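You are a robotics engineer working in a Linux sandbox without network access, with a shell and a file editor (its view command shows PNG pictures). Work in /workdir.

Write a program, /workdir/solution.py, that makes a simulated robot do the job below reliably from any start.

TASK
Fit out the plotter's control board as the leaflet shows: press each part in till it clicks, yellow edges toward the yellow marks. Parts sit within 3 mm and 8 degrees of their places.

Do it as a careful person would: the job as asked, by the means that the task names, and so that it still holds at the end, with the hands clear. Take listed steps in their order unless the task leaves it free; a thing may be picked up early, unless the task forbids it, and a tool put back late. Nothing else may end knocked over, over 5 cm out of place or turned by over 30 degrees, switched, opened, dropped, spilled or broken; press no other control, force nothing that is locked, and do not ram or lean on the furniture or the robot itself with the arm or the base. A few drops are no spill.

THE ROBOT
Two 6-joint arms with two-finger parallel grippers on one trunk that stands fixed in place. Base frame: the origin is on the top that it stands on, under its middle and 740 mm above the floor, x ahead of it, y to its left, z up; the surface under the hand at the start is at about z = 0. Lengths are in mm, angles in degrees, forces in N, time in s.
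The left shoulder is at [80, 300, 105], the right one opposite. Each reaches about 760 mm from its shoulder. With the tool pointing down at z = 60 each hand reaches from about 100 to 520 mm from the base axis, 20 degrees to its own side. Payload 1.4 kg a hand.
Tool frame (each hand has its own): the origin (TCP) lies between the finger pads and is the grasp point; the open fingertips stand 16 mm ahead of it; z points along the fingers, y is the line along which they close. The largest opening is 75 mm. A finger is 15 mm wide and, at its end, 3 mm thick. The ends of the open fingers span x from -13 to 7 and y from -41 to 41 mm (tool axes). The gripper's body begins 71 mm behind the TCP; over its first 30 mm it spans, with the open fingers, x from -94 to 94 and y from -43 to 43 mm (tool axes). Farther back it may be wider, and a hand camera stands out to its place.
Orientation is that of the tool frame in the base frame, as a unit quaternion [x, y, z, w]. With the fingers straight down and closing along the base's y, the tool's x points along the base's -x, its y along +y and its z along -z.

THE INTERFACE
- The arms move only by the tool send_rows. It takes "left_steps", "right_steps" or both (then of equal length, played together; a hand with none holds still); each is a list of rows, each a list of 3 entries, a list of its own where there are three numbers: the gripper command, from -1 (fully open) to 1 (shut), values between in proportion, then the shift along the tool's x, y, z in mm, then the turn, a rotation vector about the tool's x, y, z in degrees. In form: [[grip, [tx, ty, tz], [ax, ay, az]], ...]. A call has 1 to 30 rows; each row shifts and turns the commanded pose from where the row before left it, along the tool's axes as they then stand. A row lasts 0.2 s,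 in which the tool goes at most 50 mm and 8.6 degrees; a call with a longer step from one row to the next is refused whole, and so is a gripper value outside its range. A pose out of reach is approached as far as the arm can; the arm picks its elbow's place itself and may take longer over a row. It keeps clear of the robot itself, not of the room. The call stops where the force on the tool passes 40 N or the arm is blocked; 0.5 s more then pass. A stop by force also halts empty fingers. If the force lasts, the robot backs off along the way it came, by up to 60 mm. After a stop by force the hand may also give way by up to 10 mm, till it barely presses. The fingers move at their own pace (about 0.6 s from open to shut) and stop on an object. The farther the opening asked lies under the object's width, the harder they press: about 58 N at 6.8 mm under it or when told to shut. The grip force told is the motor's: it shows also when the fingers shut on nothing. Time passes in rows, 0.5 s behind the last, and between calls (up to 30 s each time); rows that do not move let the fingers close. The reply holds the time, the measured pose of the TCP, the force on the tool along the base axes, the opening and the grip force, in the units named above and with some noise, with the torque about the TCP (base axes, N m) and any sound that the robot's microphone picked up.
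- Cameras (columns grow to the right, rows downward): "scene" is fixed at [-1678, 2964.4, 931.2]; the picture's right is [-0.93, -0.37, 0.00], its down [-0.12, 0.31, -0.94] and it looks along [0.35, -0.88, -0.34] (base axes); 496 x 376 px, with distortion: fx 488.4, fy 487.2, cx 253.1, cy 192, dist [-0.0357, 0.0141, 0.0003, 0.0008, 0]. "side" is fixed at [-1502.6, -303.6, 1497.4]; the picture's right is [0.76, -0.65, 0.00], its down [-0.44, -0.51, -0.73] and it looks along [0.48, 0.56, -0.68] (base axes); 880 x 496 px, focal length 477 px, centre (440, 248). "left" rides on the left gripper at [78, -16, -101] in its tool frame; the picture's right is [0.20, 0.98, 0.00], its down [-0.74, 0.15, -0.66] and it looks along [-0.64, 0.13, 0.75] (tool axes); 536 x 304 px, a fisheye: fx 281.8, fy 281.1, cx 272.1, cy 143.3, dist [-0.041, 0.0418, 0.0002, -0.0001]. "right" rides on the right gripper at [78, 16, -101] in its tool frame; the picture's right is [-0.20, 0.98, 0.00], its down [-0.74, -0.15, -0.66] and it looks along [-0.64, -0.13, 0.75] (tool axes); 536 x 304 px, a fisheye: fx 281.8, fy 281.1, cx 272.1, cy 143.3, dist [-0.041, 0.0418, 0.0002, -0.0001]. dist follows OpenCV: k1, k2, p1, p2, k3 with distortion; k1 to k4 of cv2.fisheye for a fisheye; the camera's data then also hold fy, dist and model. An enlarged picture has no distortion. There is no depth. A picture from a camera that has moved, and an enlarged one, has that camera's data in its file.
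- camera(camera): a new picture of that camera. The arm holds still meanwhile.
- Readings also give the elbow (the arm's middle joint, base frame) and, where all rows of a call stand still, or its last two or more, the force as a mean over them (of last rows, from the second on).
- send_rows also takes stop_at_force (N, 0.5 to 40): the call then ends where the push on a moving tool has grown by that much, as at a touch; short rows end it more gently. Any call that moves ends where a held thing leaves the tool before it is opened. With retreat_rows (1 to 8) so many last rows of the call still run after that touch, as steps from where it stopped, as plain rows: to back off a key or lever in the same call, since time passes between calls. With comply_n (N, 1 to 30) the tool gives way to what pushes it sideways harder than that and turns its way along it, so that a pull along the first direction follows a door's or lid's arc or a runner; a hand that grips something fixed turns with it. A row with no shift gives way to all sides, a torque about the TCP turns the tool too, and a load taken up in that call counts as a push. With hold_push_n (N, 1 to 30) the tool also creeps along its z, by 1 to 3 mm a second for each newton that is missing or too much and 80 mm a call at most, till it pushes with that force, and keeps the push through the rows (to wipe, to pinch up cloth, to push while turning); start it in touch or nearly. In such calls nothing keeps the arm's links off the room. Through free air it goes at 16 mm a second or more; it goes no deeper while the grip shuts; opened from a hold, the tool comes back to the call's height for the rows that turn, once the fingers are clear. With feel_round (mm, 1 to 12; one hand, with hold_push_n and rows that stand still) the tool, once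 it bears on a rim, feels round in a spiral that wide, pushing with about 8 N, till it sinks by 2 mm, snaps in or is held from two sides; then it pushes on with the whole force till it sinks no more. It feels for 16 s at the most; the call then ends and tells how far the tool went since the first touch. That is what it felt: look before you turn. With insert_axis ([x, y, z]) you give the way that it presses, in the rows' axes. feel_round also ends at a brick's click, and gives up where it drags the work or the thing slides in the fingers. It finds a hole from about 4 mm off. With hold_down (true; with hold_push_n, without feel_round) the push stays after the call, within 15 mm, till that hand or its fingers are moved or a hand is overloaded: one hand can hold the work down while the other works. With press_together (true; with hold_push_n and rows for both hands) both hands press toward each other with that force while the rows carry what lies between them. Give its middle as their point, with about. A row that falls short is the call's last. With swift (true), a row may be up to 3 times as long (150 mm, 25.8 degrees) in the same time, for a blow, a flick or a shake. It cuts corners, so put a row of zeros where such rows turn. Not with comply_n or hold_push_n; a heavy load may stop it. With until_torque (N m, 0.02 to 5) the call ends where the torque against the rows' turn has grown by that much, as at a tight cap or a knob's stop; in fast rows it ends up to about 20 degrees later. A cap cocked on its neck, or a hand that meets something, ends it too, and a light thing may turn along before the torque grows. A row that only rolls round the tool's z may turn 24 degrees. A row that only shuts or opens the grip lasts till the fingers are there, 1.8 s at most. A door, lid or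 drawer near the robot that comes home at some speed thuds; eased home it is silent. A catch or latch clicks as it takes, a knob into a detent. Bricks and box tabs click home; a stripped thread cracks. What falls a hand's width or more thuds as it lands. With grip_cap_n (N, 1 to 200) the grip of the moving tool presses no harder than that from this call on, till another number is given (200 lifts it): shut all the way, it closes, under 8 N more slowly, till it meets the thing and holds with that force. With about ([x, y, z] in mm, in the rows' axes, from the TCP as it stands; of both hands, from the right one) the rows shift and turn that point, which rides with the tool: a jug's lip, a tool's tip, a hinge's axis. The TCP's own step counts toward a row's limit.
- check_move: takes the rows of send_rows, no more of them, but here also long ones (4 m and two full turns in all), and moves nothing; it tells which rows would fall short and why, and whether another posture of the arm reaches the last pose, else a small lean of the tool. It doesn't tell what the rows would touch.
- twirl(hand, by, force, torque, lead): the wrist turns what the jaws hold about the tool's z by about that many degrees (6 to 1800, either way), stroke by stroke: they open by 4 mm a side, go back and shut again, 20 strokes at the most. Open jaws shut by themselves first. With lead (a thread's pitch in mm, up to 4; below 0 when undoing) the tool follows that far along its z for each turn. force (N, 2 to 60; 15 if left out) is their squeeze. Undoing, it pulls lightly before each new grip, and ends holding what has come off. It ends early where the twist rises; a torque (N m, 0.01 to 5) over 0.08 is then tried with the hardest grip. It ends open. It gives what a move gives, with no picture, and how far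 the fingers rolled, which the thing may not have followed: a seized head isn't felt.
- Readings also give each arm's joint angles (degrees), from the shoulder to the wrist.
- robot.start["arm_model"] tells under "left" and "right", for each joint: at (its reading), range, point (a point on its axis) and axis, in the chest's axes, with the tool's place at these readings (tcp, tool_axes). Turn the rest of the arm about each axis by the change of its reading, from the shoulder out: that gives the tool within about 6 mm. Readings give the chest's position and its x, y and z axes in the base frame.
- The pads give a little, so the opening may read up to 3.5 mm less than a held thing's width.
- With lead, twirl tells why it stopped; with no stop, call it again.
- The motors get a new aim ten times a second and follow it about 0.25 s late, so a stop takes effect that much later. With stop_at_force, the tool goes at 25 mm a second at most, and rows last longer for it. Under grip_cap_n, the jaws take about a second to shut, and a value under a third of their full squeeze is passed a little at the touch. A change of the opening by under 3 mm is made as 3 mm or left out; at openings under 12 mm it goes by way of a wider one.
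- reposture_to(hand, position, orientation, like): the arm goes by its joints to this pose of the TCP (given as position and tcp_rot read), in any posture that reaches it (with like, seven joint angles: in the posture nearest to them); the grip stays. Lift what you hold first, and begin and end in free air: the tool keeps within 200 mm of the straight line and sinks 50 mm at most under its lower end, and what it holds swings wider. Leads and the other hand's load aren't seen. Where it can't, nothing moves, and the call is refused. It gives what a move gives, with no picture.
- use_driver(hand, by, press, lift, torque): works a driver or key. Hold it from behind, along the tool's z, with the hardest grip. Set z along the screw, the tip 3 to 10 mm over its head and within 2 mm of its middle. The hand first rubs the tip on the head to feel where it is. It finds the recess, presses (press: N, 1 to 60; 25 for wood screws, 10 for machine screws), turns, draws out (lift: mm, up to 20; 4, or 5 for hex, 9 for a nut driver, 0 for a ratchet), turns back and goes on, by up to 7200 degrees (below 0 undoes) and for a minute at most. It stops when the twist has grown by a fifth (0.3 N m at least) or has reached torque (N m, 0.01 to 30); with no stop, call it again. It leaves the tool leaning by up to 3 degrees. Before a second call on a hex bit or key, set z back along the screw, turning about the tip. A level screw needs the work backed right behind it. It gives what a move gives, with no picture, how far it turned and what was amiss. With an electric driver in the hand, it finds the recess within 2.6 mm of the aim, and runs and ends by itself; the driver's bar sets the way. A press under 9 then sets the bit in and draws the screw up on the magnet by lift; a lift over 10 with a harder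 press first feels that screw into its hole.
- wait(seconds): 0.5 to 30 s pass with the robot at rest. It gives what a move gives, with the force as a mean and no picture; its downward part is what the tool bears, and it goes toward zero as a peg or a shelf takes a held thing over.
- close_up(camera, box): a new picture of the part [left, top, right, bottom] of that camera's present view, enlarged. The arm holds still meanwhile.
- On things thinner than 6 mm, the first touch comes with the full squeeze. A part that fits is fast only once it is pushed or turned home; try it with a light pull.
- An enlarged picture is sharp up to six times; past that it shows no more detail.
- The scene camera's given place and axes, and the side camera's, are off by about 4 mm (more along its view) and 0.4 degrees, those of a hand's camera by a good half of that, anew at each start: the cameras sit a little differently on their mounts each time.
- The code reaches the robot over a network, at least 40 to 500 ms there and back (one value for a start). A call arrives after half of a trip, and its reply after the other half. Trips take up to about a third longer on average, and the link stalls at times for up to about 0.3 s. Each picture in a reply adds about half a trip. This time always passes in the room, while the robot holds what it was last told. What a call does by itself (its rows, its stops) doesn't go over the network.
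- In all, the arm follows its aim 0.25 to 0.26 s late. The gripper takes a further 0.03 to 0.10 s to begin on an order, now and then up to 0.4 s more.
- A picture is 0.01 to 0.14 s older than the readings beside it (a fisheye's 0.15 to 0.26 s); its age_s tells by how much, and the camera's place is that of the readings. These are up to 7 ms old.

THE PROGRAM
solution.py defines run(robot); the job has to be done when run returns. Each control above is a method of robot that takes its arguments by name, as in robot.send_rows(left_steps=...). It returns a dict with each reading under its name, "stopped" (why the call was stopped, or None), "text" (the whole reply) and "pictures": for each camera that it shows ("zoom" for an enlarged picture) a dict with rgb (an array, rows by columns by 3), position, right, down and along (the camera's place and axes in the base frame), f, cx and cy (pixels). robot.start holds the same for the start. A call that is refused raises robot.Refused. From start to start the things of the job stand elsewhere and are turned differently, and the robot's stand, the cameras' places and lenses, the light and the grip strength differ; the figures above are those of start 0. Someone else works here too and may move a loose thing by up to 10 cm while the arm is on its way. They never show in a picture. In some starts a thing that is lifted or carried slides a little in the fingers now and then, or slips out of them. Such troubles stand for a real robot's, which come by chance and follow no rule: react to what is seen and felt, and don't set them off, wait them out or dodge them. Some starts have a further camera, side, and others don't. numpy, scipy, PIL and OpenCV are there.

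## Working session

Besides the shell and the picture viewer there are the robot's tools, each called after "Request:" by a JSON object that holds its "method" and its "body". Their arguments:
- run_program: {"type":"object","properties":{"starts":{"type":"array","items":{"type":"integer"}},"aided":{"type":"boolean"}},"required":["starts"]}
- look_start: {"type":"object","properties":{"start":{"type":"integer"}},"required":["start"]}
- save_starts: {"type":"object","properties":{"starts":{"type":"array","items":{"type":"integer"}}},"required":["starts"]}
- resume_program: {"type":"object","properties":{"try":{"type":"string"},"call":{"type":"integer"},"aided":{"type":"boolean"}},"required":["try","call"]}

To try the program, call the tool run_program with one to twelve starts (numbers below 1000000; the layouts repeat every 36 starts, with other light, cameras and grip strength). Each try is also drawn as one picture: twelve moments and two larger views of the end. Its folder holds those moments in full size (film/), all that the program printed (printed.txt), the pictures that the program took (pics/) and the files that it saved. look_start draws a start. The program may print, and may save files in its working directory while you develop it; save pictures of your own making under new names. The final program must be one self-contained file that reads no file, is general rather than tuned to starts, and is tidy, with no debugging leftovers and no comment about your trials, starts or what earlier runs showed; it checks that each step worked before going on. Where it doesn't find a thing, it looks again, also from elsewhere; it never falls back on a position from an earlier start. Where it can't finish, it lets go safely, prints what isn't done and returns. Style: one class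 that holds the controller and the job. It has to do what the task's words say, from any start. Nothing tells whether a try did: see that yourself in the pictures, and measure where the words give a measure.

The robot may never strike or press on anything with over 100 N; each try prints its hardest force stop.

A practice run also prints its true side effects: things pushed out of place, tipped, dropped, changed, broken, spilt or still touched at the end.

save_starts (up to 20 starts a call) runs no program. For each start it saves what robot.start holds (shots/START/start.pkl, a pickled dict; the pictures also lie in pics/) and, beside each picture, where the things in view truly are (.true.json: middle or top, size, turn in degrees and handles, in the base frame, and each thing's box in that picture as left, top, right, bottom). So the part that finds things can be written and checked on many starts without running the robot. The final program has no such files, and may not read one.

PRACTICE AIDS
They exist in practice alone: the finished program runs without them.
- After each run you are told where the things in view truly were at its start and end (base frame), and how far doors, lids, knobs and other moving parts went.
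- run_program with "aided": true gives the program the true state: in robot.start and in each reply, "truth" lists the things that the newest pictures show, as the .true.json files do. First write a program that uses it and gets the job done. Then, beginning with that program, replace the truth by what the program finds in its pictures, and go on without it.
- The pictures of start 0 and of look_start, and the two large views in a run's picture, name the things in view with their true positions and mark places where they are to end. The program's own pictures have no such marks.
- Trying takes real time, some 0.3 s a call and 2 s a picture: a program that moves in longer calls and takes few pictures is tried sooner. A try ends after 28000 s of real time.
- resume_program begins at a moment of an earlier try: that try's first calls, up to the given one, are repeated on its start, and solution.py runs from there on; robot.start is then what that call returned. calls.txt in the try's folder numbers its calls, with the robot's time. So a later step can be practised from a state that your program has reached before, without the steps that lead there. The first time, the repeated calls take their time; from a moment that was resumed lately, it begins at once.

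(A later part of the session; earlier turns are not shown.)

View /workdir/runs/002_start1/pics/000_side.png

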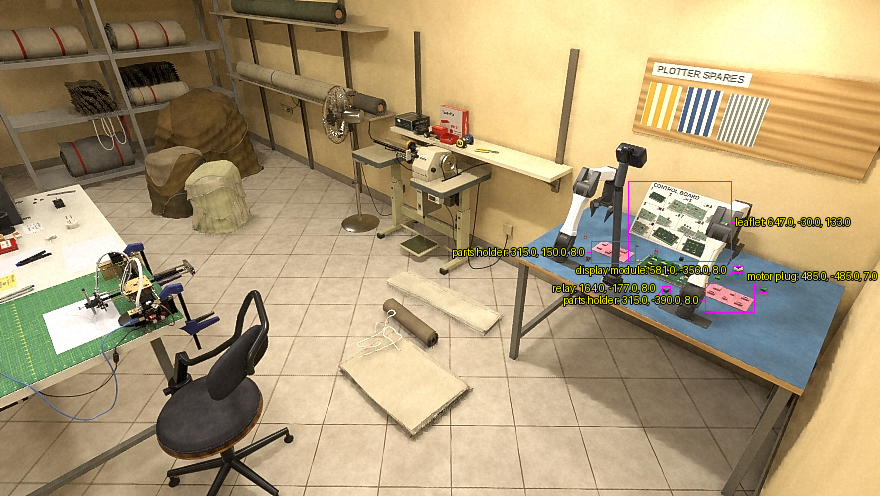

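```bash
cd /workdir; python3 -c "
import json,glob
for s in range(20):
    seen={}
    for f in sorted(glob.glob(f'shots/{s}/pics/*.true.json')):
        for t in json.load(open(f))['things']:
            seen[(t['name'],tuple(t['centre']))]=t
    print('start',s, len(glob.glob(f'shots/{s}/pics/*.true.json')))
    for t in seen.values(): print('   ',{k:v for k,v in t.items() if k!='box'}.values())
" | sed 's/dict_values//'
```

```text
start 0 4
    (['controller module', [492.0, 237.0, 9.0], [44.0, 18.0, 18.0], 74.0, 0, [0.0, 18.0]])
    (['display module', [405.0, 40.0, 19.0], [38.0, 29.0, 16.0], -113.0, 0, [11.0, 27.0]])
    (['stepper driver module', [389.0, 356.0, 12.0], [15.0, 21.0, 25.0], -61.0, 96, [3.0, 21.0]])
    (['stepper driver module', [440.0, 201.0, 13.0], [15.0, 21.0, 25.0], 96.0, 180, [0.0, 25.0]])
    (['purple fuse', [273.0, 173.0, 2.0], [19.0, 5.0, 20.0], -68.0, 87, [-1.0, 6.0]])
    (['relay', [482.0, -123.0, 8.0], [16.0, 22.0, 32.0], 90.0, 90, [0.0, 16.0]])
    (['motor plug', [363.0, -248.0, 12.0], [22.0, 13.0, 24.0], 179.0, 90, [5.0, 18.0]])
    (['motor plug', [505.0, -215.0, 7.0], [22.0, 13.0, 24.0], -147.0, 90, [0.0, 13.0]])
    (['motor plug', [224.0, -257.0, 7.0], [22.0, 13.0, 24.0], 29.0, 90, [0.0, 13.0]])
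    (['parts holder', [341.0, 334.0, 8.0], [176.0, 120.0, 15.0], -96.0, 0, [0.0, 15.0]])
    (['parts holder', [334.0, -214.0, 8.0], [176.0, 120.0, 15.0], -92.0, 0, [0.0, 15.0]])
    (['leaflet', [658.0, 79.0, 133.0], [420.0, 193.0, 265.0], -91.0, 0, [0.0, 265.0]])
start 1 4
    (['controller module', [377.0, -157.0, 20.0], [44.0, 18.0, 18.0], 37.0, 0, [11.0, 29.0]])
    (['display module', [581.0, -356.0, 8.0], [38.0, 29.0, 16.0], -18.0, 0, [0.0, 17.0]])
    (['stepper driver module', [335.0, 318.0, 13.0], [15.0, 21.0, 25.0], 119.0, 180, [0.0, 25.0]])
    (['stepper driver module', [453.0, -13.0, 13.0], [15.0, 21.0, 25.0], 110.0, 180, [0.0, 25.0]])
    (['purple fuse', [464.0, 87.0, 2.0], [19.0, 5.0, 20.0], -132.0, 87, [-1.0, 6.0]])
    (['relay', [164.0, -177.0, 8.0], [16.0, 22.0, 32.0], -11.0, 90, [0.0, 16.0]])
    (['motor plug', [453.0, -233.0, 7.0], [22.0, 13.0, 24.0], 147.0, 90, [0.0, 13.0]])
    (['motor plug', [434.0, -309.0, 7.0], [22.0, 13.0, 24.0], -78.0, 90, [0.0, 13.0]])
    (['motor plug', [485.0, -485.0, 7.0], [22.0, 13.0, 24.0], -6.0, 90, [0.0, 13.0]])
    (['power plug', [329.0, -244.0, 11.0], [13.0, 13.0, 24.0], 88.0, 90, [5.0, 18.0]])
    (['menu knob', [480.0, -129.0, 9.0], [19.0, 19.0, 18.0], 80.0, 0, [0.0, 18.0]])
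    (['parts holder', [315.0, -390.0, 8.0], [176.0, 120.0, 15.0], -90.0, 0, [0.0, 15.0]])
    (['parts holder', [315.0, 150.0, 8.0], [176.0, 120.0, 15.0], -90.0, 0, [0.0, 15.0]])
    (['leaflet', [647.0, -30.0, 133.0], [420.0, 193.0, 265.0], -93.0, 0, [0.0, 265.0]])
start 2 4
    (['controller module', [156.0, -64.0, 9.0], [44.0, 18.0, 18.0], 172.0, 0, [0.0, 18.0]])
    (['display module', [455.0, -63.0, 8.0], [38.0, 29.0, 16.0], 164.0, 0, [0.0, 17.0]])
    (['stepper driver module', [301.0, -53.0, 23.0], [15.0, 21.0, 25.0], 70.0, 0, [11.0, 36.0]])
    (['stepper driver module', [314.0, 342.0, 13.0], [15.0, 21.0, 25.0], -81.0, 180, [0.0, 25.0]])
    (['purple fuse', [430.0, 100.0, 2.0], [19.0, 5.0, 20.0], -128.0, 87, [-1.0, 6.0]])
    (['relay', [229.0, -254.0, 15.0], [16.0, 22.0, 32.0], 82.0, 97, [3.0, 27.0]])
    (['motor plug', [314.0, -8.0, 21.0], [22.0, 13.0, 24.0], 119.0, 0, [9.0, 33.0]])
    (['motor plug', [432.0, -257.0, 7.0], [22.0, 13.0, 24.0], 29.0, 90, [0.0, 13.0]])
    (['motor plug', [432.0, -355.0, 7.0], [22.0, 13.0, 24.0], 60.0, 90, [0.0, 13.0]])
    (['power plug', [369.0, -248.0, 6.0], [13.0, 13.0, 24.0], 58.0, 90, [0.0, 13.0]])
    (['menu knob', [346.0, -443.0, 9.0], [19.0, 19.0, 18.0], -78.0, 0, [0.0, 18.0]])
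    (['parts holder', [315.0, 200.0, 8.0], [176.0, 120.0, 15.0], -90.0, 0, [0.0, 15.0]])
    (['parts holder', [231.0, -336.0, 8.0], [176.0, 120.0, 15.0], -98.0, 0, [0.0, 15.0]])
    (['leaflet', [642.0, -92.0, 133.0], [420.0, 193.0, 265.0], -93.0, 0, [0.0, 265.0]])
start 3 4
    (['controller module', [293.0, 189.0, 9.0], [44.0, 18.0, 18.0], 95.0, 0, [0.0, 18.0]])
    (['display module', [349.0, -134.0, 8.0], [38.0, 29.0, 16.0], -106.0, 0, [0.0, 17.0]])
    (['stepper driver module', [344.0, 160.0, 11.0], [15.0, 21.0, 25.0], 89.0, 116, [-1.0, 23.0]])
    (['stepper driver module', [437.0, 378.0, 13.0], [15.0, 21.0, 25.0], 147.0, 180, [0.0, 25.0]])
    (['relay', [398.0, -153.0, 8.0], [16.0, 22.0, 32.0], 11.0, 90, [0.0, 16.0]])
    (['motor plug', [413.0, -331.0, 7.0], [22.0, 13.0, 24.0], 6.0, 90, [0.0, 13.0]])
    (['motor plug', [307.0, -62.0, 21.0], [22.0, 13.0, 24.0], 27.0, 0, [9.0, 33.0]])
    (['motor plug', [462.0, -158.0, 7.0], [22.0, 13.0, 24.0], 176.0, 90, [0.0, 13.0]])
    (['power plug', [445.0, 37.0, 6.0], [13.0, 13.0, 24.0], -70.0, 90, [0.0, 13.0]])
    (['menu knob', [462.0, 129.0, 9.0], [19.0, 19.0, 18.0], 111.0, 0, [0.0, 18.0]])
    (['parts holder', [315.0, 300.0, 8.0], [176.0, 120.0, 15.0], -90.0, 0, [0.0, 15.0]])
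    (['parts holder', [315.0, -240.0, 8.0], [176.0, 120.0, 15.0], -90.0, 0, [0.0, 15.0]])
    (['leaflet', [638.0, 63.0, 133.0], [420.0, 193.0, 265.0], -95.0, 0, [0.0, 265.0]])
start 4 4
    (['stepper driver module', [505.0, 343.0, 13.0], [15.0, 21.0, 25.0], 175.0, 180, [0.0, 25.0]])
    (['stepper driver module', [232.0, 411.0, 12.0], [15.0, 21.0, 25.0], -67.0, 96, [3.0, 21.0]])
    (['stepper driver module', [406.0, 450.0, 13.0], [15.0, 21.0, 25.0], 31.0, 180, [0.0, 25.0]])
    (['purple fuse', [275.0, 546.0, 7.0], [19.0, 5.0, 20.0], -80.0, 87, [4.0, 11.0]])
    (['relay', [508.0, 182.0, 8.0], [16.0, 22.0, 32.0], 128.0, 90, [0.0, 16.0]])
    (['motor plug', [446.0, 121.0, 7.0], [22.0, 13.0, 24.0], -108.0, 90, [0.0, 13.0]])
    (['motor plug', [509.0, 22.0, 7.0], [22.0, 13.0, 24.0], 54.0, 90, [0.0, 13.0]])
    (['motor plug', [460.0, 34.0, 7.0], [22.0, 13.0, 24.0], 170.0, 90, [0.0, 13.0]])
    (['power plug', [495.0, 110.0, 6.0], [13.0, 13.0, 24.0], 151.0, 90, [0.0, 13.0]])
    (['menu knob', [455.0, 234.0, 9.0], [19.0, 19.0, 18.0], -16.0, 0, [0.0, 18.0]])
    (['parts holder', [255.0, 467.0, 8.0], [176.0, 120.0, 15.0], -108.0, 0, [0.0, 15.0]])
    (['leaflet', [664.0, 245.0, 133.0], [420.0, 193.0, 265.0], -90.0, 0, [0.0, 265.0]])
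    (['parts holder', [315.0, -40.0, 8.0], [176.0, 120.0, 15.0], -90.0, 0, [0.0, 15.0]])
start 5 4
    (['controller module', [395.0, 66.0, 19.0], [44.0, 18.0, 18.0], 166.0, 2, [10.0, 29.0]])
    (['display module', [188.0, -157.0, 8.0], [38.0, 29.0, 16.0], 156.0, 0, [0.0, 17.0]])
    (['stepper driver module', [454.0, -83.0, 13.0], [15.0, 21.0, 25.0], 42.0, 180, [0.0, 25.0]])
    (['stepper driver module', [488.0, -67.0, 13.0], [15.0, 21.0, 25.0], -80.0, 180, [0.0, 25.0]])
    (['purple fuse', [487.0, -93.0, 2.0], [19.0, 5.0, 20.0], 160.0, 87, [-1.0, 6.0]])
    (['relay', [426.0, -236.0, 8.0], [16.0, 22.0, 32.0], -165.0, 90, [0.0, 16.0]])
    (['motor plug', [348.0, -316.0, 7.0], [22.0, 13.0, 24.0], -133.0, 72, [-2.0, 17.0]])
    (['motor plug', [353.0, -168.0, 21.0], [22.0, 13.0, 24.0], -120.0, 0, [9.0, 33.0]])
    (['motor plug', [310.0, -592.0, 7.0], [22.0, 13.0, 24.0], 154.0, 90, [0.0, 13.0]])
    (['power plug', [496.0, -265.0, 6.0], [13.0, 13.0, 24.0], 42.0, 90, [0.0, 13.0]])
    (['menu knob', [491.0, -413.0, 9.0], [19.0, 19.0, 18.0], 157.0, 0, [0.0, 18.0]])
    (['parts holder', [315.0, -440.0, 8.0], [176.0, 120.0, 15.0], -90.0, 0, [0.0, 15.0]])
    (['parts holder', [377.0, 128.0, 8.0], [176.0, 120.0, 15.0], -61.0, 0, [0.0, 15.0]])
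    (['leaflet', [638.0, -139.0, 133.0], [420.0, 193.0, 265.0], -85.0, 0, [0.0, 265.0]])
start 6 4
    (['controller module', [445.0, 289.0, 9.0], [44.0, 18.0, 18.0], -9.0, 0, [0.0, 18.0]])
    (['display module', [191.0, 188.0, 8.0], [38.0, 29.0, 16.0], 149.0, 0, [0.0, 17.0]])
    (['stepper driver module', [167.0, 344.0, 13.0], [15.0, 21.0, 25.0], 122.0, 180, [0.0, 25.0]])
    (['stepper driver module', [264.0, 403.0, 12.0], [15.0, 21.0, 25.0], -97.0, 97, [3.0, 21.0]])
    (['stepper driver module', [435.0, 462.0, 13.0], [15.0, 21.0, 25.0], 73.0, 180, [0.0, 25.0]])
    (['purple fuse', [492.0, 125.0, 2.0], [19.0, 5.0, 20.0], 142.0, 87, [-1.0, 6.0]])
    (['relay', [470.0, -282.0, 8.0], [16.0, 22.0, 32.0], 27.0, 90, [0.0, 16.0]])
    (['motor plug', [375.0, -145.0, 7.0], [22.0, 13.0, 24.0], 30.0, 90, [0.0, 13.0]])
    (['motor plug', [571.0, -199.0, 7.0], [22.0, 13.0, 24.0], 71.0, 90, [0.0, 13.0]])
    (['power plug', [321.0, -166.0, 7.0], [13.0, 13.0, 24.0], 44.0, 90, [0.0, 13.0]])
    (['menu knob', [443.0, -154.0, 9.0], [19.0, 19.0, 18.0], 158.0, 0, [0.0, 18.0]])
    (['parts holder', [315.0, 350.0, 8.0], [176.0, 120.0, 15.0], -90.0, 0, [0.0, 15.0]])
    (['parts holder', [237.0, -182.0, 8.0], [176.0, 120.0, 15.0], -57.0, 0, [0.0, 15.0]])
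    (['leaflet', [638.0, 81.0, 133.0], [420.0, 193.0, 265.0], -88.0, 0, [0.0, 265.0]])
start 7 4
    (['controller module', [245.0, 208.0, 14.0], [44.0, 18.0, 18.0], -54.0, 0, [5.0, 23.0]])
    (['display module', [243.0, -263.0, 8.0], [38.0, 29.0, 16.0], 77.0, 0, [0.0, 17.0]])
    (['stepper driver module', [409.0, 23.0, 13.0], [15.0, 21.0, 25.0], 4.0, 180, [0.0, 25.0]])
    (['stepper driver module', [437.0, -35.0, 13.0], [15.0, 21.0, 25.0], 42.0, 180, [0.0, 25.0]])
    (['stepper driver module', [23.0, 83.0, 13.0], [15.0, 21.0, 25.0], -148.0, 180, [0.0, 25.0]])
    (['purple fuse', [484.0, 212.0, 2.0], [19.0, 5.0, 20.0], -12.0, 87, [-1.0, 6.0]])
    (['relay', [462.0, -166.0, 8.0], [16.0, 22.0, 32.0], 135.0, 90, [0.0, 16.0]])
    (['motor plug', [412.0, -352.0, 7.0], [22.0, 13.0, 24.0], -22.0, 90, [0.0, 13.0]])
    (['motor plug', [337.0, -255.0, 9.0], [22.0, 13.0, 24.0], 118.0, 84, [-1.0, 19.0]])
    (['motor plug', [419.0, -253.0, 7.0], [22.0, 13.0, 24.0], 54.0, 90, [0.0, 13.0]])
    (['power plug', [341.0, -136.0, 21.0], [13.0, 13.0, 24.0], 161.0, 0, [9.0, 33.0]])
    (['menu knob', [410.0, -180.0, 9.0], [19.0, 19.0, 18.0], -57.0, 0, [0.0, 18.0]])
    (['parts holder', [265.0, -390.0, 8.0], [176.0, 120.0, 15.0], -90.0, 0, [0.0, 15.0]])
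    (['leaflet', [602.0, -213.0, 133.0], [420.0, 193.0, 265.0], -91.0, 0, [0.0, 265.0]])
    (['parts holder', [251.0, 142.0, 8.0], [176.0, 120.0, 15.0], -90.0, 0, [0.0, 15.0]])
start 8 4
    (['controller module', [399.0, 101.0, 9.0], [44.0, 18.0, 18.0], 105.0, 180, [0.0, 18.0]])
    (['display module', [454.0, -125.0, 8.0], [38.0, 29.0, 16.0], -50.0, 0, [0.0, 17.0]])
    (['stepper driver module', [419.0, -43.0, 13.0], [15.0, 21.0, 25.0], 76.0, 180, [0.0, 25.0]])
    (['stepper driver module', [415.0, 229.0, 13.0], [15.0, 21.0, 25.0], -40.0, 180, [0.0, 25.0]])
    (['stepper driver module', [334.0, 441.0, 13.0], [15.0, 21.0, 25.0], 123.0, 180, [0.0, 25.0]])
    (['purple fuse', [373.0, 178.0, 2.0], [19.0, 5.0, 20.0], -13.0, 87, [-1.0, 6.0]])
    (['relay', [386.0, -164.0, 8.0], [16.0, 22.0, 32.0], 19.0, 90, [0.0, 16.0]])
    (['motor plug', [346.0, 42.0, 21.0], [22.0, 13.0, 24.0], 27.0, 0, [8.0, 33.0]])
    (['motor plug', [398.0, -262.0, 7.0], [22.0, 13.0, 24.0], 114.0, 90, [0.0, 13.0]])
    (['motor plug', [307.0, 69.0, 21.0], [22.0, 13.0, 24.0], -85.0, 0, [9.0, 33.0]])
    (['power plug', [356.0, -87.0, 11.0], [13.0, 13.0, 24.0], 68.0, 90, [5.0, 18.0]])
    (['menu knob', [230.0, -366.0, 9.0], [19.0, 19.0, 18.0], 15.0, 0, [0.0, 18.0]])
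    (['parts holder', [265.0, 300.0, 8.0], [176.0, 120.0, 15.0], -90.0, 0, [0.0, 15.0]])
    (['parts holder', [265.0, -240.0, 8.0], [176.0, 120.0, 15.0], -90.0, 0, [0.0, 15.0]])
    (['leaflet', [611.0, 98.0, 133.0], [420.0, 193.0, 265.0], -91.0, 0, [0.0, 265.0]])
start 9 4
    (['display module', [504.0, -308.0, 8.0], [38.0, 29.0, 16.0], 10.0, 0, [0.0, 17.0]])
    (['stepper driver module', [374.0, -47.0, 12.0], [15.0, 21.0, 25.0], -6.0, 97, [3.0, 21.0]])
    (['stepper driver module', [458.0, -77.0, 13.0], [15.0, 21.0, 25.0], -136.0, 180, [0.0, 25.0]])
    (['stepper driver module', [434.0, 95.0, 13.0], [15.0, 21.0, 25.0], -121.0, 180, [0.0, 25.0]])
    (['purple fuse', [396.0, 6.0, 2.0], [19.0, 5.0, 20.0], -1.0, 87, [-1.0, 6.0]])
    (['relay', [338.0, -387.0, 16.0], [16.0, 22.0, 32.0], -112.0, 101, [5.0, 27.0]])
    (['motor plug', [452.0, -428.0, 7.0], [22.0, 13.0, 24.0], -120.0, 90, [0.0, 13.0]])
    (['motor plug', [302.0, -355.0, 12.0], [22.0, 13.0, 24.0], 147.0, 90, [5.0, 18.0]])
    (['motor plug', [399.0, -304.0, 8.0], [22.0, 13.0, 24.0], -12.0, 96, [0.0, 15.0]])
    (['power plug', [481.0, -180.0, 6.0], [13.0, 13.0, 24.0], -153.0, 90, [0.0, 13.0]])
    (['menu knob', [174.0, -489.0, 9.0], [19.0, 19.0, 18.0], 10.0, 0, [0.0, 18.0]])
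    (['parts holder', [300.0, -407.0, 8.0], [176.0, 120.0, 15.0], -97.0, 0, [0.0, 15.0]])
    (['parts holder', [315.0, 100.0, 8.0], [176.0, 120.0, 15.0], -90.0, 0, [0.0, 15.0]])
    (['leaflet', [644.0, -116.0, 133.0], [420.0, 193.0, 265.0], -92.0, 0, [0.0, 265.0]])
start 10 4
    (['controller module', [404.0, 102.0, 20.0], [44.0, 18.0, 18.0], 176.0, 0, [10.0, 29.0]])
    (['stepper driver module', [382.0, 281.0, 13.0], [15.0, 21.0, 25.0], 146.0, 180, [0.0, 25.0]])
    (['stepper driver module', [266.0, 170.0, 10.0], [15.0, 21.0, 25.0], 121.0, 119, [-5.0, 25.0]])
    (['stepper driver module', [302.0, 420.0, 7.0], [15.0, 21.0, 25.0], 53.0, 97, [-2.0, 16.0]])
    (['purple fuse', [405.0, 203.0, 2.0], [19.0, 5.0, 20.0], 36.0, 87, [-1.0, 6.0]])
    (['relay', [321.0, -278.0, 24.0], [16.0, 22.0, 32.0], 88.0, 0, [8.0, 40.0]])
    (['motor plug', [490.0, -354.0, 7.0], [22.0, 13.0, 24.0], 145.0, 90, [0.0, 13.0]])
    (['motor plug', [454.0, -88.0, 7.0], [22.0, 13.0, 24.0], 149.0, 90, [0.0, 13.0]])
    (['motor plug', [310.0, 27.0, 21.0], [22.0, 13.0, 24.0], 79.0, 0, [9.0, 33.0]])
    (['power plug', [453.0, -241.0, 6.0], [13.0, 13.0, 24.0], 87.0, 90, [0.0, 13.0]])
    (['menu knob', [460.0, -7.0, 9.0], [19.0, 19.0, 18.0], -61.0, 0, [0.0, 18.0]])
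    (['parts holder', [311.0, -218.0, 8.0], [176.0, 120.0, 15.0], -102.0, 0, [0.0, 15.0]])
    (['parts holder', [233.0, 332.0, 8.0], [176.0, 120.0, 15.0], -108.0, 0, [0.0, 15.0]])
    (['leaflet', [613.0, 122.0, 133.0], [420.0, 193.0, 265.0], -83.0, 0, [0.0, 265.0]])
start 11 4
    (['controller module', [376.0, 207.0, 14.0], [44.0, 18.0, 18.0], 25.0, 0, [5.0, 23.0]])
    (['display module', [384.0, -92.0, 18.0], [38.0, 29.0, 16.0], -59.0, 4, [8.0, 27.0]])
    (['stepper driver module', [416.0, 16.0, 11.0], [15.0, 21.0, 25.0], -17.0, 98, [-2.0, 23.0]])
    (['stepper driver module', [107.0, 77.0, 13.0], [15.0, 21.0, 25.0], 172.0, 180, [0.0, 25.0]])
    (['stepper driver module', [518.0, 299.0, 13.0], [15.0, 21.0, 25.0], -51.0, 180, [0.0, 25.0]])
    (['purple fuse', [445.0, 140.0, 2.0], [19.0, 5.0, 20.0], 46.0, 87, [-1.0, 6.0]])
    (['relay', [486.0, -220.0, 8.0], [16.0, 22.0, 32.0], -131.0, 90, [0.0, 16.0]])
    (['motor plug', [516.0, 26.0, 7.0], [22.0, 13.0, 24.0], -173.0, 90, [0.0, 13.0]])
    (['motor plug', [465.0, 67.0, 7.0], [22.0, 13.0, 24.0], -31.0, 90, [0.0, 13.0]])
    (['motor plug', [422.0, -220.0, 7.0], [22.0, 13.0, 24.0], -106.0, 90, [0.0, 13.0]])
    (['menu knob', [160.0, -123.0, 9.0], [19.0, 19.0, 18.0], -144.0, 0, [0.0, 18.0]])
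    (['parts holder', [357.0, 287.0, 8.0], [176.0, 120.0, 15.0], -114.0, 0, [0.0, 15.0]])
    (['parts holder', [315.0, -240.0, 8.0], [176.0, 120.0, 15.0], -90.0, 0, [0.0, 15.0]])
    (['leaflet', [656.0, 10.0, 133.0], [420.0, 193.0, 265.0], -88.0, 0, [0.0, 265.0]])
start 12 4
    (['controller module', [225.0, 332.0, 19.0], [44.0, 18.0, 18.0], -107.0, 0, [10.0, 28.0]])
    (['display module', [432.0, -24.0, 8.0], [38.0, 29.0, 16.0], 125.0, 0, [0.0, 17.0]])
    (['stepper driver module', [379.0, 319.0, 13.0], [15.0, 21.0, 25.0], -10.0, 180, [0.0, 25.0]])
    (['purple fuse', [419.0, 324.0, 2.0], [19.0, 5.0, 20.0], 169.0, 87, [-1.0, 6.0]])
    (['relay', [413.0, -199.0, 13.0], [16.0, 22.0, 32.0], -4.0, 90, [5.0, 21.0]])
    (['motor plug', [315.0, -5.0, 12.0], [22.0, 13.0, 24.0], -36.0, 104, [1.0, 22.0]])
    (['parts holder', [350.0, -163.0, 8.0], [176.0, 120.0, 15.0], -87.0, 0, [0.0, 15.0]])
    (['parts holder', [209.0, 410.0, 8.0], [176.0, 120.0, 15.0], -107.0, 0, [0.0, 15.0]])
    (['leaflet', [651.0, 119.0, 133.0], [420.0, 193.0, 265.0], -94.0, 0, [0.0, 265.0]])
start 13 4
    (['controller module', [152.0, 469.0, 9.0], [44.0, 18.0, 18.0], 110.0, 0, [0.0, 18.0]])
    (['stepper driver module', [250.0, 468.0, 13.0], [15.0, 21.0, 25.0], -90.0, 180, [0.0, 25.0]])
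    (['stepper driver module', [458.0, 242.0, 13.0], [15.0, 21.0, 25.0], -106.0, 180, [0.0, 25.0]])
    (['relay', [264.0, -259.0, 12.0], [16.0, 22.0, 32.0], -175.0, 102, [0.0, 24.0]])
    (['motor plug', [330.0, -31.0, 21.0], [22.0, 13.0, 24.0], 21.0, 2, [8.0, 33.0]])
    (['menu knob', [379.0, 186.0, 9.0], [19.0, 19.0, 18.0], -148.0, 0, [0.0, 18.0]])
    (['parts holder', [265.0, 350.0, 8.0], [176.0, 120.0, 15.0], -90.0, 0, [0.0, 15.0]])
    (['parts holder', [322.0, -175.0, 8.0], [176.0, 120.0, 15.0], -85.0, 0, [0.0, 15.0]])
    (['leaflet', [590.0, -18.0, 133.0], [420.0, 193.0, 265.0], -95.0, 0, [0.0, 265.0]])
start 14 4
    (['controller module', [351.0, 260.0, 12.0], [44.0, 18.0, 18.0], -6.0, 9, [-1.0, 24.0]])
    (['display module', [165.0, 10.0, 8.0], [38.0, 29.0, 16.0], -97.0, 0, [0.0, 17.0]])
    (['stepper driver module', [475.0, -149.0, 13.0], [15.0, 21.0, 25.0], 21.0, 180, [0.0, 25.0]])
    (['stepper driver module', [224.0, 221.0, 12.0], [15.0, 21.0, 25.0], 121.0, 97, [3.0, 21.0]])
    (['purple fuse', [388.0, 105.0, 2.0], [19.0, 5.0, 20.0], 169.0, 87, [-1.0, 6.0]])
    (['relay', [220.0, -178.0, 10.0], [16.0, 22.0, 32.0], 130.0, 90, [0.0, 20.0]])
    (['motor plug', [447.0, 78.0, 7.0], [22.0, 13.0, 24.0], -130.0, 90, [0.0, 13.0]])
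    (['motor plug', [317.0, -144.0, 21.0], [22.0, 13.0, 24.0], 133.0, 0, [9.0, 33.0]])
    (['motor plug', [265.0, -277.0, 8.0], [22.0, 13.0, 24.0], -131.0, 95, [0.0, 15.0]])
    (['power plug', [441.0, -372.0, 6.0], [13.0, 13.0, 24.0], 91.0, 90, [0.0, 13.0]])
    (['parts holder', [278.0, 235.0, 8.0], [176.0, 120.0, 15.0], -84.0, 0, [0.0, 15.0]])
    (['parts holder', [289.0, -387.0, 8.0], [176.0, 120.0, 15.0], -102.0, 0, [0.0, 15.0]])
    (['leaflet', [607.0, -142.0, 133.0], [420.0, 193.0, 265.0], -87.0, 0, [0.0, 265.0]])
start 15 4
    (['controller module', [453.0, 53.0, 9.0], [44.0, 18.0, 18.0], -63.0, 112, [-3.0, 21.0]])
    (['display module', [400.0, 138.0, 19.0], [38.0, 29.0, 16.0], 128.0, 0, [11.0, 27.0]])
    (['stepper driver module', [411.0, 483.0, 13.0], [15.0, 21.0, 25.0], 39.0, 180, [0.0, 25.0]])
    (['stepper driver module', [214.0, 358.0, 12.0], [15.0, 21.0, 25.0], -178.0, 97, [3.0, 21.0]])
    (['purple fuse', [330.0, 456.0, 2.0], [19.0, 5.0, 20.0], -53.0, 87, [-1.0, 6.0]])
    (['relay', [436.0, -297.0, 8.0], [16.0, 22.0, 32.0], 137.0, 90, [0.0, 16.0]])
    (['motor plug', [447.0, 221.0, 7.0], [22.0, 13.0, 24.0], -14.0, 90, [0.0, 13.0]])
    (['motor plug', [303.0, -8.0, 9.0], [22.0, 13.0, 24.0], -117.0, 85, [-1.0, 18.0]])
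    (['motor plug', [243.0, -219.0, 12.0], [22.0, 13.0, 24.0], 133.0, 90, [5.0, 18.0]])
    (['menu knob', [402.0, -164.0, 9.0], [19.0, 19.0, 18.0], 53.0, 0, [0.0, 18.0]])
    (['parts holder', [294.0, -144.0, 8.0], [176.0, 120.0, 15.0], -87.0, 0, [0.0, 15.0]])
    (['parts holder', [211.0, 387.0, 8.0], [176.0, 120.0, 15.0], -90.0, 0, [0.0, 15.0]])
    (['leaflet', [621.0, 81.0, 133.0], [420.0, 193.0, 265.0], -102.0, 0, [0.0, 265.0]])
start 16 4
    (['display module', [463.0, -147.0, 8.0], [38.0, 29.0, 16.0], 114.0, 0, [0.0, 17.0]])
    (['stepper driver module', [440.0, 21.0, 13.0], [15.0, 21.0, 25.0], 64.0, 180, [0.0, 25.0]])
    (['relay', [424.0, -69.0, 8.0], [16.0, 22.0, 32.0], 152.0, 90, [0.0, 16.0]])
    (['motor plug', [336.0, -155.0, 8.0], [22.0, 13.0, 24.0], -31.0, 94, [0.0, 15.0]])
    (['power plug', [332.0, -430.0, 6.0], [13.0, 13.0, 24.0], -178.0, 90, [0.0, 13.0]])
    (['menu knob', [417.0, -246.0, 9.0], [19.0, 19.0, 18.0], -168.0, 0, [0.0, 18.0]])
    (['parts holder', [265.0, -290.0, 8.0], [176.0, 120.0, 15.0], -90.0, 0, [0.0, 15.0]])
    (['parts holder', [265.0, 250.0, 8.0], [176.0, 120.0, 15.0], -90.0, 0, [0.0, 15.0]])
    (['leaflet', [603.0, -44.0, 133.0], [420.0, 193.0, 265.0], -88.0, 0, [0.0, 265.0]])
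start 17 4
    (['controller module', [451.0, -43.0, 9.0], [44.0, 18.0, 18.0], -20.0, 0, [0.0, 18.0]])
    (['display module', [249.0, 68.0, 19.0], [38.0, 29.0, 16.0], -117.0, 0, [11.0, 27.0]])
    (['stepper driver module', [437.0, 208.0, 13.0], [15.0, 21.0, 25.0], 59.0, 180, [0.0, 25.0]])
    (['stepper driver module', [311.0, 394.0, 13.0], [15.0, 21.0, 25.0], -7.0, 180, [0.0, 25.0]])
    (['purple fuse', [374.0, 250.0, 7.0], [19.0, 5.0, 20.0], -136.0, 87, [4.0, 11.0]])
    (['relay', [467.0, -128.0, 8.0], [16.0, 22.0, 32.0], -144.0, 90, [0.0, 16.0]])
    (['motor plug', [304.0, 47.0, 21.0], [22.0, 13.0, 24.0], -98.0, 0, [9.0, 33.0]])
    (['motor plug', [393.0, -59.0, 21.0], [22.0, 13.0, 24.0], -39.0, 0, [9.0, 33.0]])
    (['motor plug', [462.0, -197.0, 7.0], [22.0, 13.0, 24.0], 65.0, 90, [0.0, 13.0]])
    (['power plug', [342.0, -98.0, 21.0], [13.0, 13.0, 24.0], -47.0, 0, [9.0, 33.0]])
    (['parts holder', [315.0, 250.0, 8.0], [176.0, 120.0, 15.0], -90.0, 0, [0.0, 15.0]])
    (['parts holder', [315.0, -290.0, 8.0], [176.0, 120.0, 15.0], -90.0, 0, [0.0, 15.0]])
    (['leaflet', [639.0, -115.0, 133.0], [420.0, 193.0, 265.0], -85.0, 0, [0.0, 265.0]])
start 18 4
    (['controller module', [419.0, 135.0, 9.0], [44.0, 18.0, 18.0], 53.0, 0, [0.0, 18.0]])
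    (['display module', [452.0, -324.0, 8.0], [38.0, 29.0, 16.0], 141.0, 0, [0.0, 17.0]])
    (['stepper driver module', [420.0, -142.0, 10.0], [15.0, 21.0, 25.0], -2.0, 98, [-2.0, 22.0]])
    (['stepper driver module', [294.0, 91.0, 13.0], [15.0, 21.0, 25.0], 43.0, 180, [0.0, 25.0]])
    (['stepper driver module', [367.0, 399.0, 13.0], [15.0, 21.0, 25.0], 31.0, 180, [0.0, 25.0]])
    (['relay', [471.0, -178.0, 8.0], [16.0, 22.0, 32.0], -173.0, 90, [0.0, 16.0]])
    (['motor plug', [282.0, -51.0, 21.0], [22.0, 13.0, 24.0], 66.0, 0, [9.0, 33.0]])
    (['motor plug', [390.0, -508.0, 7.0], [22.0, 13.0, 24.0], 84.0, 90, [0.0, 13.0]])
    (['menu knob', [453.0, -257.0, 9.0], [19.0, 19.0, 18.0], 105.0, 0, [0.0, 18.0]])
    (['parts holder', [315.0, -340.0, 8.0], [176.0, 120.0, 15.0], -90.0, 0, [0.0, 15.0]])
    (['parts holder', [315.0, 200.0, 8.0], [176.0, 120.0, 15.0], -90.0, 0, [0.0, 15.0]])
    (['leaflet', [647.0, -195.0, 133.0], [420.0, 193.0, 265.0], -94.0, 0, [0.0, 265.0]])
start 19 4
    (['controller module', [414.0, 277.0, 9.0], [44.0, 18.0, 18.0], 147.0, 0, [0.0, 18.0]])
    (['display module', [296.0, -58.0, 15.0], [38.0, 29.0, 16.0], -103.0, 9, [5.0, 26.0]])
    (['stepper driver module', [444.0, 352.0, 13.0], [15.0, 21.0, 25.0], -28.0, 180, [0.0, 25.0]])
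    (['stepper driver module', [273.0, 238.0, 23.0], [15.0, 21.0, 25.0], 133.0, 0, [11.0, 36.0]])
    (['relay', [179.0, -45.0, 8.0], [16.0, 22.0, 32.0], -78.0, 90, [0.0, 16.0]])
    (['motor plug', [313.0, -276.0, 7.0], [22.0, 13.0, 24.0], -3.0, 90, [0.0, 13.0]])
    (['motor plug', [235.0, 7.0, 7.0], [22.0, 13.0, 24.0], 159.0, 90, [0.0, 13.0]])
    (['motor plug', [149.0, -213.0, 7.0], [22.0, 13.0, 24.0], -29.0, 90, [0.0, 13.0]])
    (['power plug', [120.0, -87.0, 6.0], [13.0, 13.0, 24.0], -136.0, 90, [0.0, 13.0]])
    (['menu knob', [310.0, 13.0, 9.0], [19.0, 19.0, 18.0], -178.0, 0, [0.0, 18.0]])
    (['leaflet', [581.0, 247.0, 133.0], [420.0, 193.0, 265.0], -88.0, 0, [0.0, 265.0]])
    (['parts holder', [265.0, 450.0, 8.0], [176.0, 120.0, 15.0], -90.0, 0, [0.0, 15.0]])
    (['parts holder', [302.0, -115.0, 8.0], [176.0, 120.0, 15.0], -90.0, 0, [0.0, 15.0]])
```

```bash
cd /workdir; cat > solution.py <<'EOF'
import numpy as np, pickle
from scipy.spatial.transform import Rotation as Rot

def pose(r, h):
    return np.array(r[h+'_position']), Rot.from_quat(r[h+'_tcp_rot']).as_matrix()

DOWN = np.diag([-1., 1, -1])
def run(robot):
    st = {'r': robot.start}
    cmd = {h: pose(robot.start, h) for h in ('left', 'right')}
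    def rows(h, p, R, g=-1):
        p0, R0 = pose(st['r'], h)
        rv = Rot.from_matrix(R0.T @ R).as_rotvec(degrees=True)
        n = int(max(np.linalg.norm(p - p0) / 40, np.linalg.norm(rv) / 8, 1)) + 1
        out = []; Rc = R0
        for i in range(n):
            out.append([g, list(Rc.T @ (p - p0) / n), list(rv / n)])
            Rc = Rc @ Rot.from_rotvec(rv / n, degrees=True).as_matrix()
        return out
    def go(h, p, R):
        st['r'] = robot.send_rows(**{h + '_steps': rows(h, np.array(p, float), R)})
        print(st['r']['text'], list(st['r']['pictures']))
    def Ry(a): return Rot.from_euler('y', a, degrees=True).as_matrix()
    def Rz(a): return Rot.from_euler('z', a, degrees=True).as_matrix()
    go('left', [380, 80, 220], Ry(-20) @ DOWN)
    r = robot.camera(camera='left'); print(r['text'])
    for box in ([0,0,268,152],[268,0,536,152],[134,0,402,152],[134,76,402,228]):
        r = robot.close_up(camera='left', box=box)
    print(r['text']); print({k:(v if k!='rgb' else v.shape) for k,v in r['pictures']['zoom'].items()})
    go('left', [300, 60, 150], Ry(30) @ DOWN)
    r = robot.camera(camera='left')
    for box in ([134,0,402,152],[134,76,402,228]):
        r = robot.close_up(camera='left', box=box)
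    go('left', [300, 330, 150], Ry(30) @ DOWN)
    r = robot.camera(camera='left')
    go('right', [300, -210, 150], Ry(30) @ DOWN)
    r = robot.camera(camera='right')
EOF
```

```text
(no output)
```

Request:
{"method": "run_program", "body": {"starts": [0], "aided": true}}

```text
start 0: the program ran to its end; ended at 7 s after 14 calls; force stops 0; side effects: none; picture: runs/003_start0/film.png
truly, at the start (base frame, mm): controller module middle [492.0, 237.0, 9.0], turned 74.0 degrees; display module middle [405.0, 40.0, 19.0], turned -113.0 degrees; stepper driver module middle [389.0, 356.0, 12.0], turned -61.0 degrees; stepper driver module middle [440.0, 201.0, 13.0], turned 96.0 degrees; purple fuse middle [273.0, 173.0, 2.0], turned -68.0 degrees; relay middle [482.0, -123.0, 8.0], turned 90.0 degrees; motor plug middle [363.0, -248.0, 12.0], turned 179.0 degrees; motor plug middle [505.0, -215.0, 7.0], turned -147.0 degrees; motor plug middle [224.0, -257.0, 7.0], turned 29.0 degrees; parts holder middle [341.0, 334.0, 8.0], turned -96.0 degrees; parts holder middle [334.0, -214.0, 8.0], turned -92.0 degrees; leaflet middle [658.0, 79.0, 133.0], turned -91.0 degrees
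truly, at the end (base frame, mm): controller module middle [492.0, 237.0, 9.0], turned 74.0 degrees; display module middle [405.0, 40.0, 19.0], turned -113.0 degrees; stepper driver module middle [389.0, 356.0, 12.0], turned -61.0 degrees; stepper driver module middle [440.0, 201.0, 13.0], turned 96.0 degrees; purple fuse middle [273.0, 173.0, 2.0], turned -68.0 degrees; relay middle [482.0, -123.0, 8.0], turned 90.0 degrees; motor plug middle [363.0, -248.0, 12.0], turned 179.0 degrees; motor plug middle [505.0, -215.0, 7.0], turned -147.0 degrees; motor plug middle [224.0, -257.0, 7.0], turned 29.0 degrees; power plug middle [201.0, -115.0, 6.0], turned -20.0 degrees; parts holder middle [334.0, -214.0, 8.0], turned -92.0 degrees; leaflet middle [658.0, 79.0, 133.0], turned -91.0 degrees; parts holder middle [341.0, 334.0, 8.0], turned -96.0 degrees
: 0.0
left_joint angles: [35.7, 24.5, 0.0, 51.6, 87.3, 100.7, 34.1]
left_elbow: [165.0, 225.0, 345.1]
left hand out of reach, approached as far as the arm can: row 1 (row 1: joint 4 at its end (1 is at the shoulder); short by 12.0 mm and 6.0 degrees)
right_position: [397.6, -296.1, 120.7]
right_tcp_rot: [-0.007, 1.0, 0.004, -0.014]
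right_force: [0.7, -0.5, 0.3]
right_ft_torque: [0.0, 0.02, -0.01]
right_width: 75.2
right_gripper_force: 0.1
right_joint angles: [0.5, 26.2, 0.0, 73.5, 81.9, 89.5, -0.3]
right_elbow: [197.0, -299.1, 342.0]
left joints allow a turn about the tool's z of: [10.0, -80.0]
chest position: [-0.0, 0.2, 105.2]
chest axes: [[1.0, 0.0, 0.0], [0.0, 1.0, 0.0], [0.0, 0.0, 1.0]] []
time: 5.7
left_position: [373.8, 95.9, 207.1]
left_tcp_rot: [-0.001, 0.991, -0.001, 0.136]
left_force: [3.8, -4.0, 3.4]
left_ft_torque: [0.02, -0.03, 0.0]
left_width: 75.2
left_gripper_force: 0.0
left_joint angles: [33.2, 23.5, 0.0, 55.9, 87.4, 98.4, 32.3]
left_elbow: [165.0, 231.0, 347.1]
left hand out of reach, approached as far as the arm can: row 1 (row 1: joint 4 at its end (1 is at the shoulder); short by 18.0 mm and 4.0 degrees)
right_position: [397.6, -296.1, 120.7]
right_tcp_rot: [-0.007, 1.0, 0.004, -0.014]
right_force: [0.5, 0.3, -0.3]
right_ft_torque: [-0.01, 0.02, -0.01]
right_width: 75.2
right_gripper_force: 0.0
right_joint angles: [0.5, 26.2, 0.0, 73.5, 81.9, 89.5, -0.3]
right_elbow: [197.0, -299.1, 342.0]
left joints allow a turn about the tool's z of: [10.0, -80.0]
chest position: [-0.0, 0.2, 105.2]
chest axes: [[1.0, 0.0, 0.0], [0.0, 1.0, 0.0], [0.0, 0.0, 1.0]] []
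time: 6.8
left_position: [373.8, 96.0, 207.0]
left_tcp_rot: [-0.001, 0.991, -0.001, 0.136]
left_force: [2.7, -3.3, 2.4]
left_ft_torque: [-0.01, 0.01, 0.04]
left_width: 75.2
left_gripper_force: 0.0
left_joint angles: [33.2, 23.5, 0.0, 55.9, 87.4, 98.4, 32.3]
left_elbow: [165.0, 231.0, 347.1]
right_position: [376.2, -279.6, 126.8]
right_tcp_rot: [-0.007, 0.998, 0.003, -0.06]
right_force: [-1.1, -1.1, -1.0]
right_ft_torque: [-0.02, -0.03, 0.04]
right_width: 75.2
right_gripper_force: 0.1
right_joint angles: [3.1, 26.4, 0.0, 73.1, 87.3, 89.4, 2.2]
right_elbow: [196.9, -292.9, 341.0]
right hand out of reach, approached as far as the arm can: row 1 (row 1: joint 4 at its end (1 is at the shoulder); short by 6.0 mm and 1.0 degrees)
right joints allow a turn about the tool's z of: [120.0, -120.0]
chest position: [-0.0, 0.2, 105.2]
chest axes: [[1.0, 0.0, 0.0], [0.0, 1.0, 0.0], [0.0, 0.0, 1.0]] []
```

```bash
cd /workdir; ls -R runs/003_start0; cat runs/003_start0/calls.txt; head -c 3500 runs/003_start0/printed.txt; cat runs/003_start0/pics/003*.json
```

```text
runs/003_start0:
calls.txt
film
film.png
pics
printed.txt
solution.py

runs/003_start0/film:
00_0s.png
01_0s.png
02_0s.png
03_6s.png
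04_6s.png
05_6s.png
06_6s.png
07_6s.png
08_6s.png
09_7s.png
10_7s.png
11_7s.png

runs/003_start0/pics:
000_left.json
000_left.png
000_right.json
000_right.png
000_scene.json
000_scene.png
000_side.json
000_side.png
002_left.json
002_left.png
003_zoom.json
003_zoom.png
004_zoom.json
004_zoom.png
005_zoom.json
005_zoom.png
006_zoom.json
006_zoom.png
008_left.json
008_left.png
009_zoom.json
009_zoom.png
010_zoom.json
010_zoom.png
013_left.json
013_left.png
015_right.json
015_right.png
1 2.1 s send_rows
2 2.2 s camera
3 2.5 s close_up
4 2.7 s close_up
5 3.0 s close_up
6 3.2 s close_up
7 4.1 s send_rows
8 4.3 s camera
9 4.6 s close_up
10 4.8 s close_up
11 5.7 s send_rows
12 5.9 s camera
13 6.8 s send_rows
14 7.0 s camera
time: 2.1
left_position: [379.9, 80.1, 220.8]
left_tcp_rot: [-0.001, 0.984, -0.006, 0.175]
left_force: [1.2, -0.3, 1.5]
left_ft_torque: [-0.02, 0.04, -0.03]
left_width: 75.2
left_gripper_force: 0.0
left_joint angles: [35.7, 24.4, 0.0, 51.6, 87.0, 101.1, 34.1]
left_elbow: [165.0, 225.0, 345.1]
right_position: [397.6, -296.1, 120.7]
right_tcp_rot: [-0.007, 1.0, 0.004, -0.014]
right_force: [0.4, -1.1, 0.6]
right_ft_torque: [0.01, -0.01, -0.04]
right_width: 75.2
right_gripper_force: 0.1
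right_joint angles: [0.5, 26.2, 0.0, 73.5, 81.9, 89.5, -0.3]
right_elbow: [197.0, -299.1, 342.0]
left joints allow a turn about the tool's z of: [10.0, -80.0]
chest position: [-0.0, 0.2, 105.2]
chest axes: [[1.0, 0.0, 0.0], [0.0, 1.0, 0.0], [0.0, 0.0, 1.0]] []
taken
1.76 times; it has an f, cx and cy of its own
{'position': array([272. ,  63.6, 287.9]), 'right': array([-0.1889,  0.9788, -0.0796]), 'down': array([0.468 , 0.161 , 0.8689]), 'along': array([ 0.8633,  0.1269, -0.4885]), 'f': 497.1, 'cx': 277.5, 'cy': 249.4, 'age_s': 0.254, 'rgb': (536, 536, 3)}
time: 4.1
left_position: [377.9, 79.5, 219.9]
left_tcp_rot: [0.0, 0.985, -0.007, 0.17]
left_force: [-2.5, 3.1, -2.4]
left_ft_torque: [-0.06, -0.01, -0.07]
left_width: 75.2
left_gripper_force: 0.0
left_joint angles: [35.7, 24.5, 0.0, 51.6, 87.3, 100.7, 34.1]
left_elbow: [165.0, 225.0, 345.1]
left hand out of reach, approached as far as the arm can: row 1 (row 1: joint 4 at its end (1 is at the shoulder); short by 12.0 mm and 6.0 degrees)
right_position: [397.6, -296.1, 120.7]
right_tcp_rot: [-0.007, 1.0, 0.004, -0.014]
right_force: [0.7, -0.5, 0.3]
right_ft_torque: [0.0, 0.02, -0.01]
right_width: 75.2
right_gripper_force: 0.1
right_joint angles: [0.5, 26.2, 0.0, 73.5, 81.9, 89.5, -0.3]
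right_elbow: [197.0, -299.1, 342.0]
left joints allow a turn about the tool's z of: [10.0, -80.0]
chest position: [-0.0, 0.2, 105.2]
chest axes: [[1.0, 0.0, 0.0], [0.0, 1.0, 0.0], [0.0, 0.0, 1.0]] []
time: 5.7
left_position: [373.8, 95.9, 207.1]
left_tcp_rot: [-0.001, 0.991, -0.001, 0.136]
left_force: [3.8, -4.0, 3.4]
left_ft_torque: [0.02, -0.03, 0.0]
left_width: 75.2
left_gripper_force: 0.0
left_joint angles: [33.2, 23.5, 0.0, 55.9, 87.4, 98.4, 32.3]
left_elbow: [165.0, 231.0, 347.1]
left hand out of reach, approached as far as the arm can: row 1 (row 1: joint 4 at its end (1 is at the shoulder); short by 18.0 mm and 4.0 degrees)
right_position: [397.6, -296.1, 120.7]
right_tcp_rot: [-0.007, 1.0, 0.004, -0.014]
right_force: [0.5, 0.3, -0.3]
right_ft_torque: [-0.01, 0.02, -0.01]
right_width: 75.2
right_gripper_force: 0.0
right_joint angles: [0.5, 26.2, 0.0, 73.5, 81.9, 89.5, -0.3]
right_elbow: [197.0, -299.1, 342.0]
left joints allow a turn about the tool's z of: [10.0, -80.0]
chest position: [-0.0, 0.2, 105.2]
chest axes: [[1.0, 0.0, 0.0], [0.0, 1.0, 0.0], [0.0, 0.0, 1.0]] []
time: 6.8
left_position: [373.8, 96.0, 207.0]
left_tcp_rot: [-0.001, 0.991, -0.001, 0.136]
left_force: [2.7, -3.3, 2.4]
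left_ft_torque: [-0.01, 0.01, 0.04]
left_width: 75.2
left_gripper_force: 0.0
left_joint angles: [33.2, 23.5, 0.0, 55.9, 87.4, 98.4, 32.3]
left_elbow: [165.0, 231.0, 347.1]
right_position: [376.2, -279.6, 126.8]
right_tcp_rot: [-0.007, 0.998, 0.003, -0.06]
right_force: [-1.1, -1.1, -1.0]
right_ft_torque: [-0.02, -0.03, 0.04]
right_width: 75.2
right_gripper_force: 0.1
right_joint angles: [3.1, 26.4, 0.0, 73.1, 87.3, 89.4, 2.2]
right_elbow: [196.9, -292.9, 341.0]
right hand out of reach, approached as far as the arm can: row 1 (row 1: jo{"position": [272.0, 63.6, 287.8], "right": [-0.1886, 0.9788, -0.0793], "down": [0.4682, 0.1607, 0.8689], "along": [0.8632, 0.1267, -0.4886], "f": 325.3, "cx": 540.5, "cy": 402.9, "age_s": 0.254}
```

View /workdir/runs/003_start0/film.png

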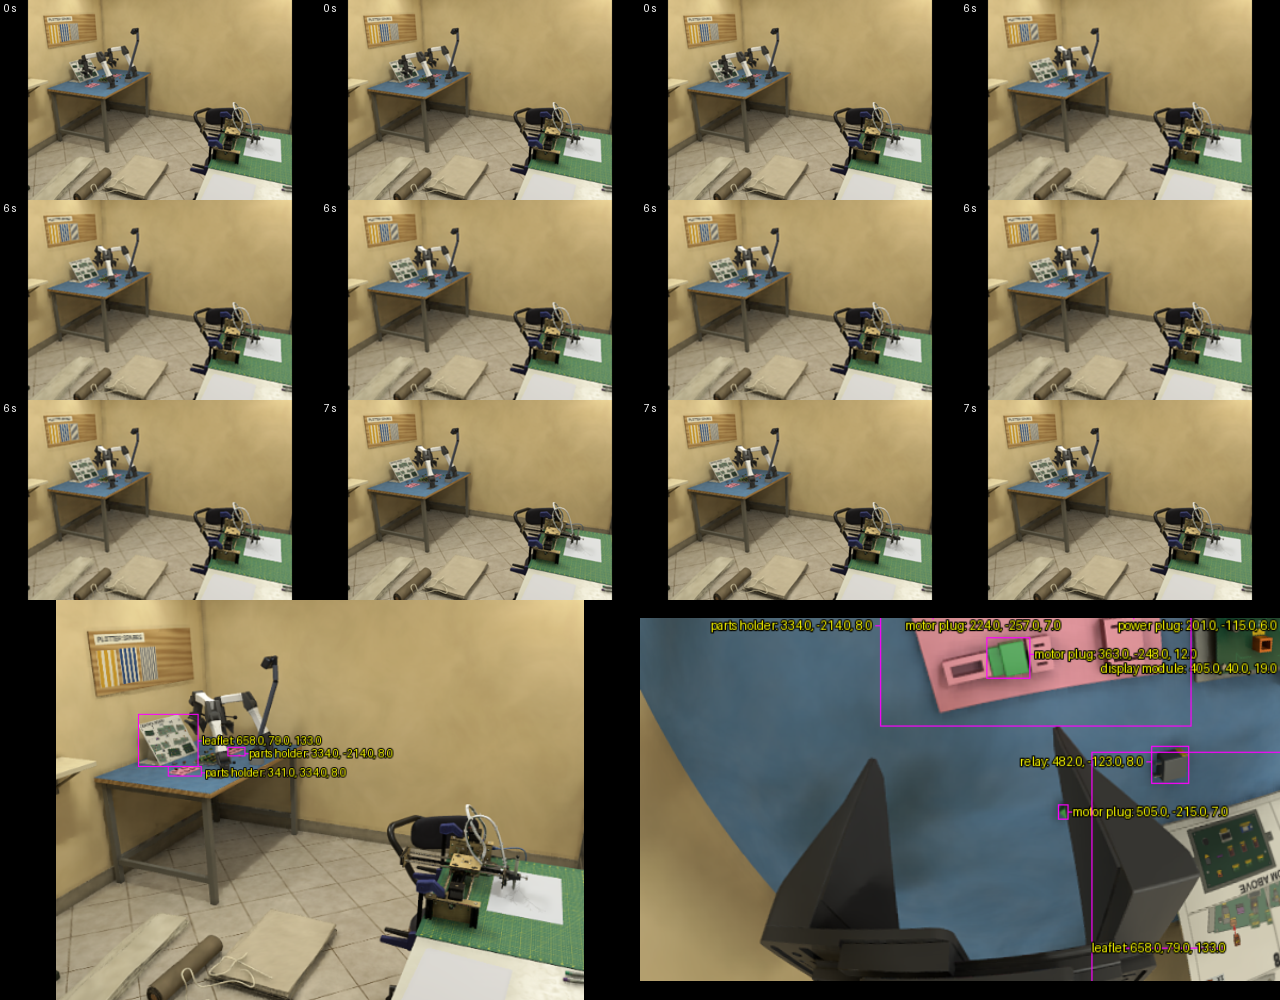

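```bash
cd /workdir; python3 -c "
import cv2,numpy as np
d='runs/003_start0/pics/'
a=cv2.imread(d+'002_left.png'); 
ims=[cv2.imread(d+f) for f in ['005_zoom.png','006_zoom.png']]
print([i.shape for i in ims])
a=cv2.resize(a,None,fx=2,fy=2,interpolation=cv2.INTER_CUBIC)
cv2.imwrite('/tmp/a.png',np.vstack([a,np.hstack(ims)])[::-1,::-1])
"
```

```text
[(536, 536, 3), (536, 536, 3)]
```

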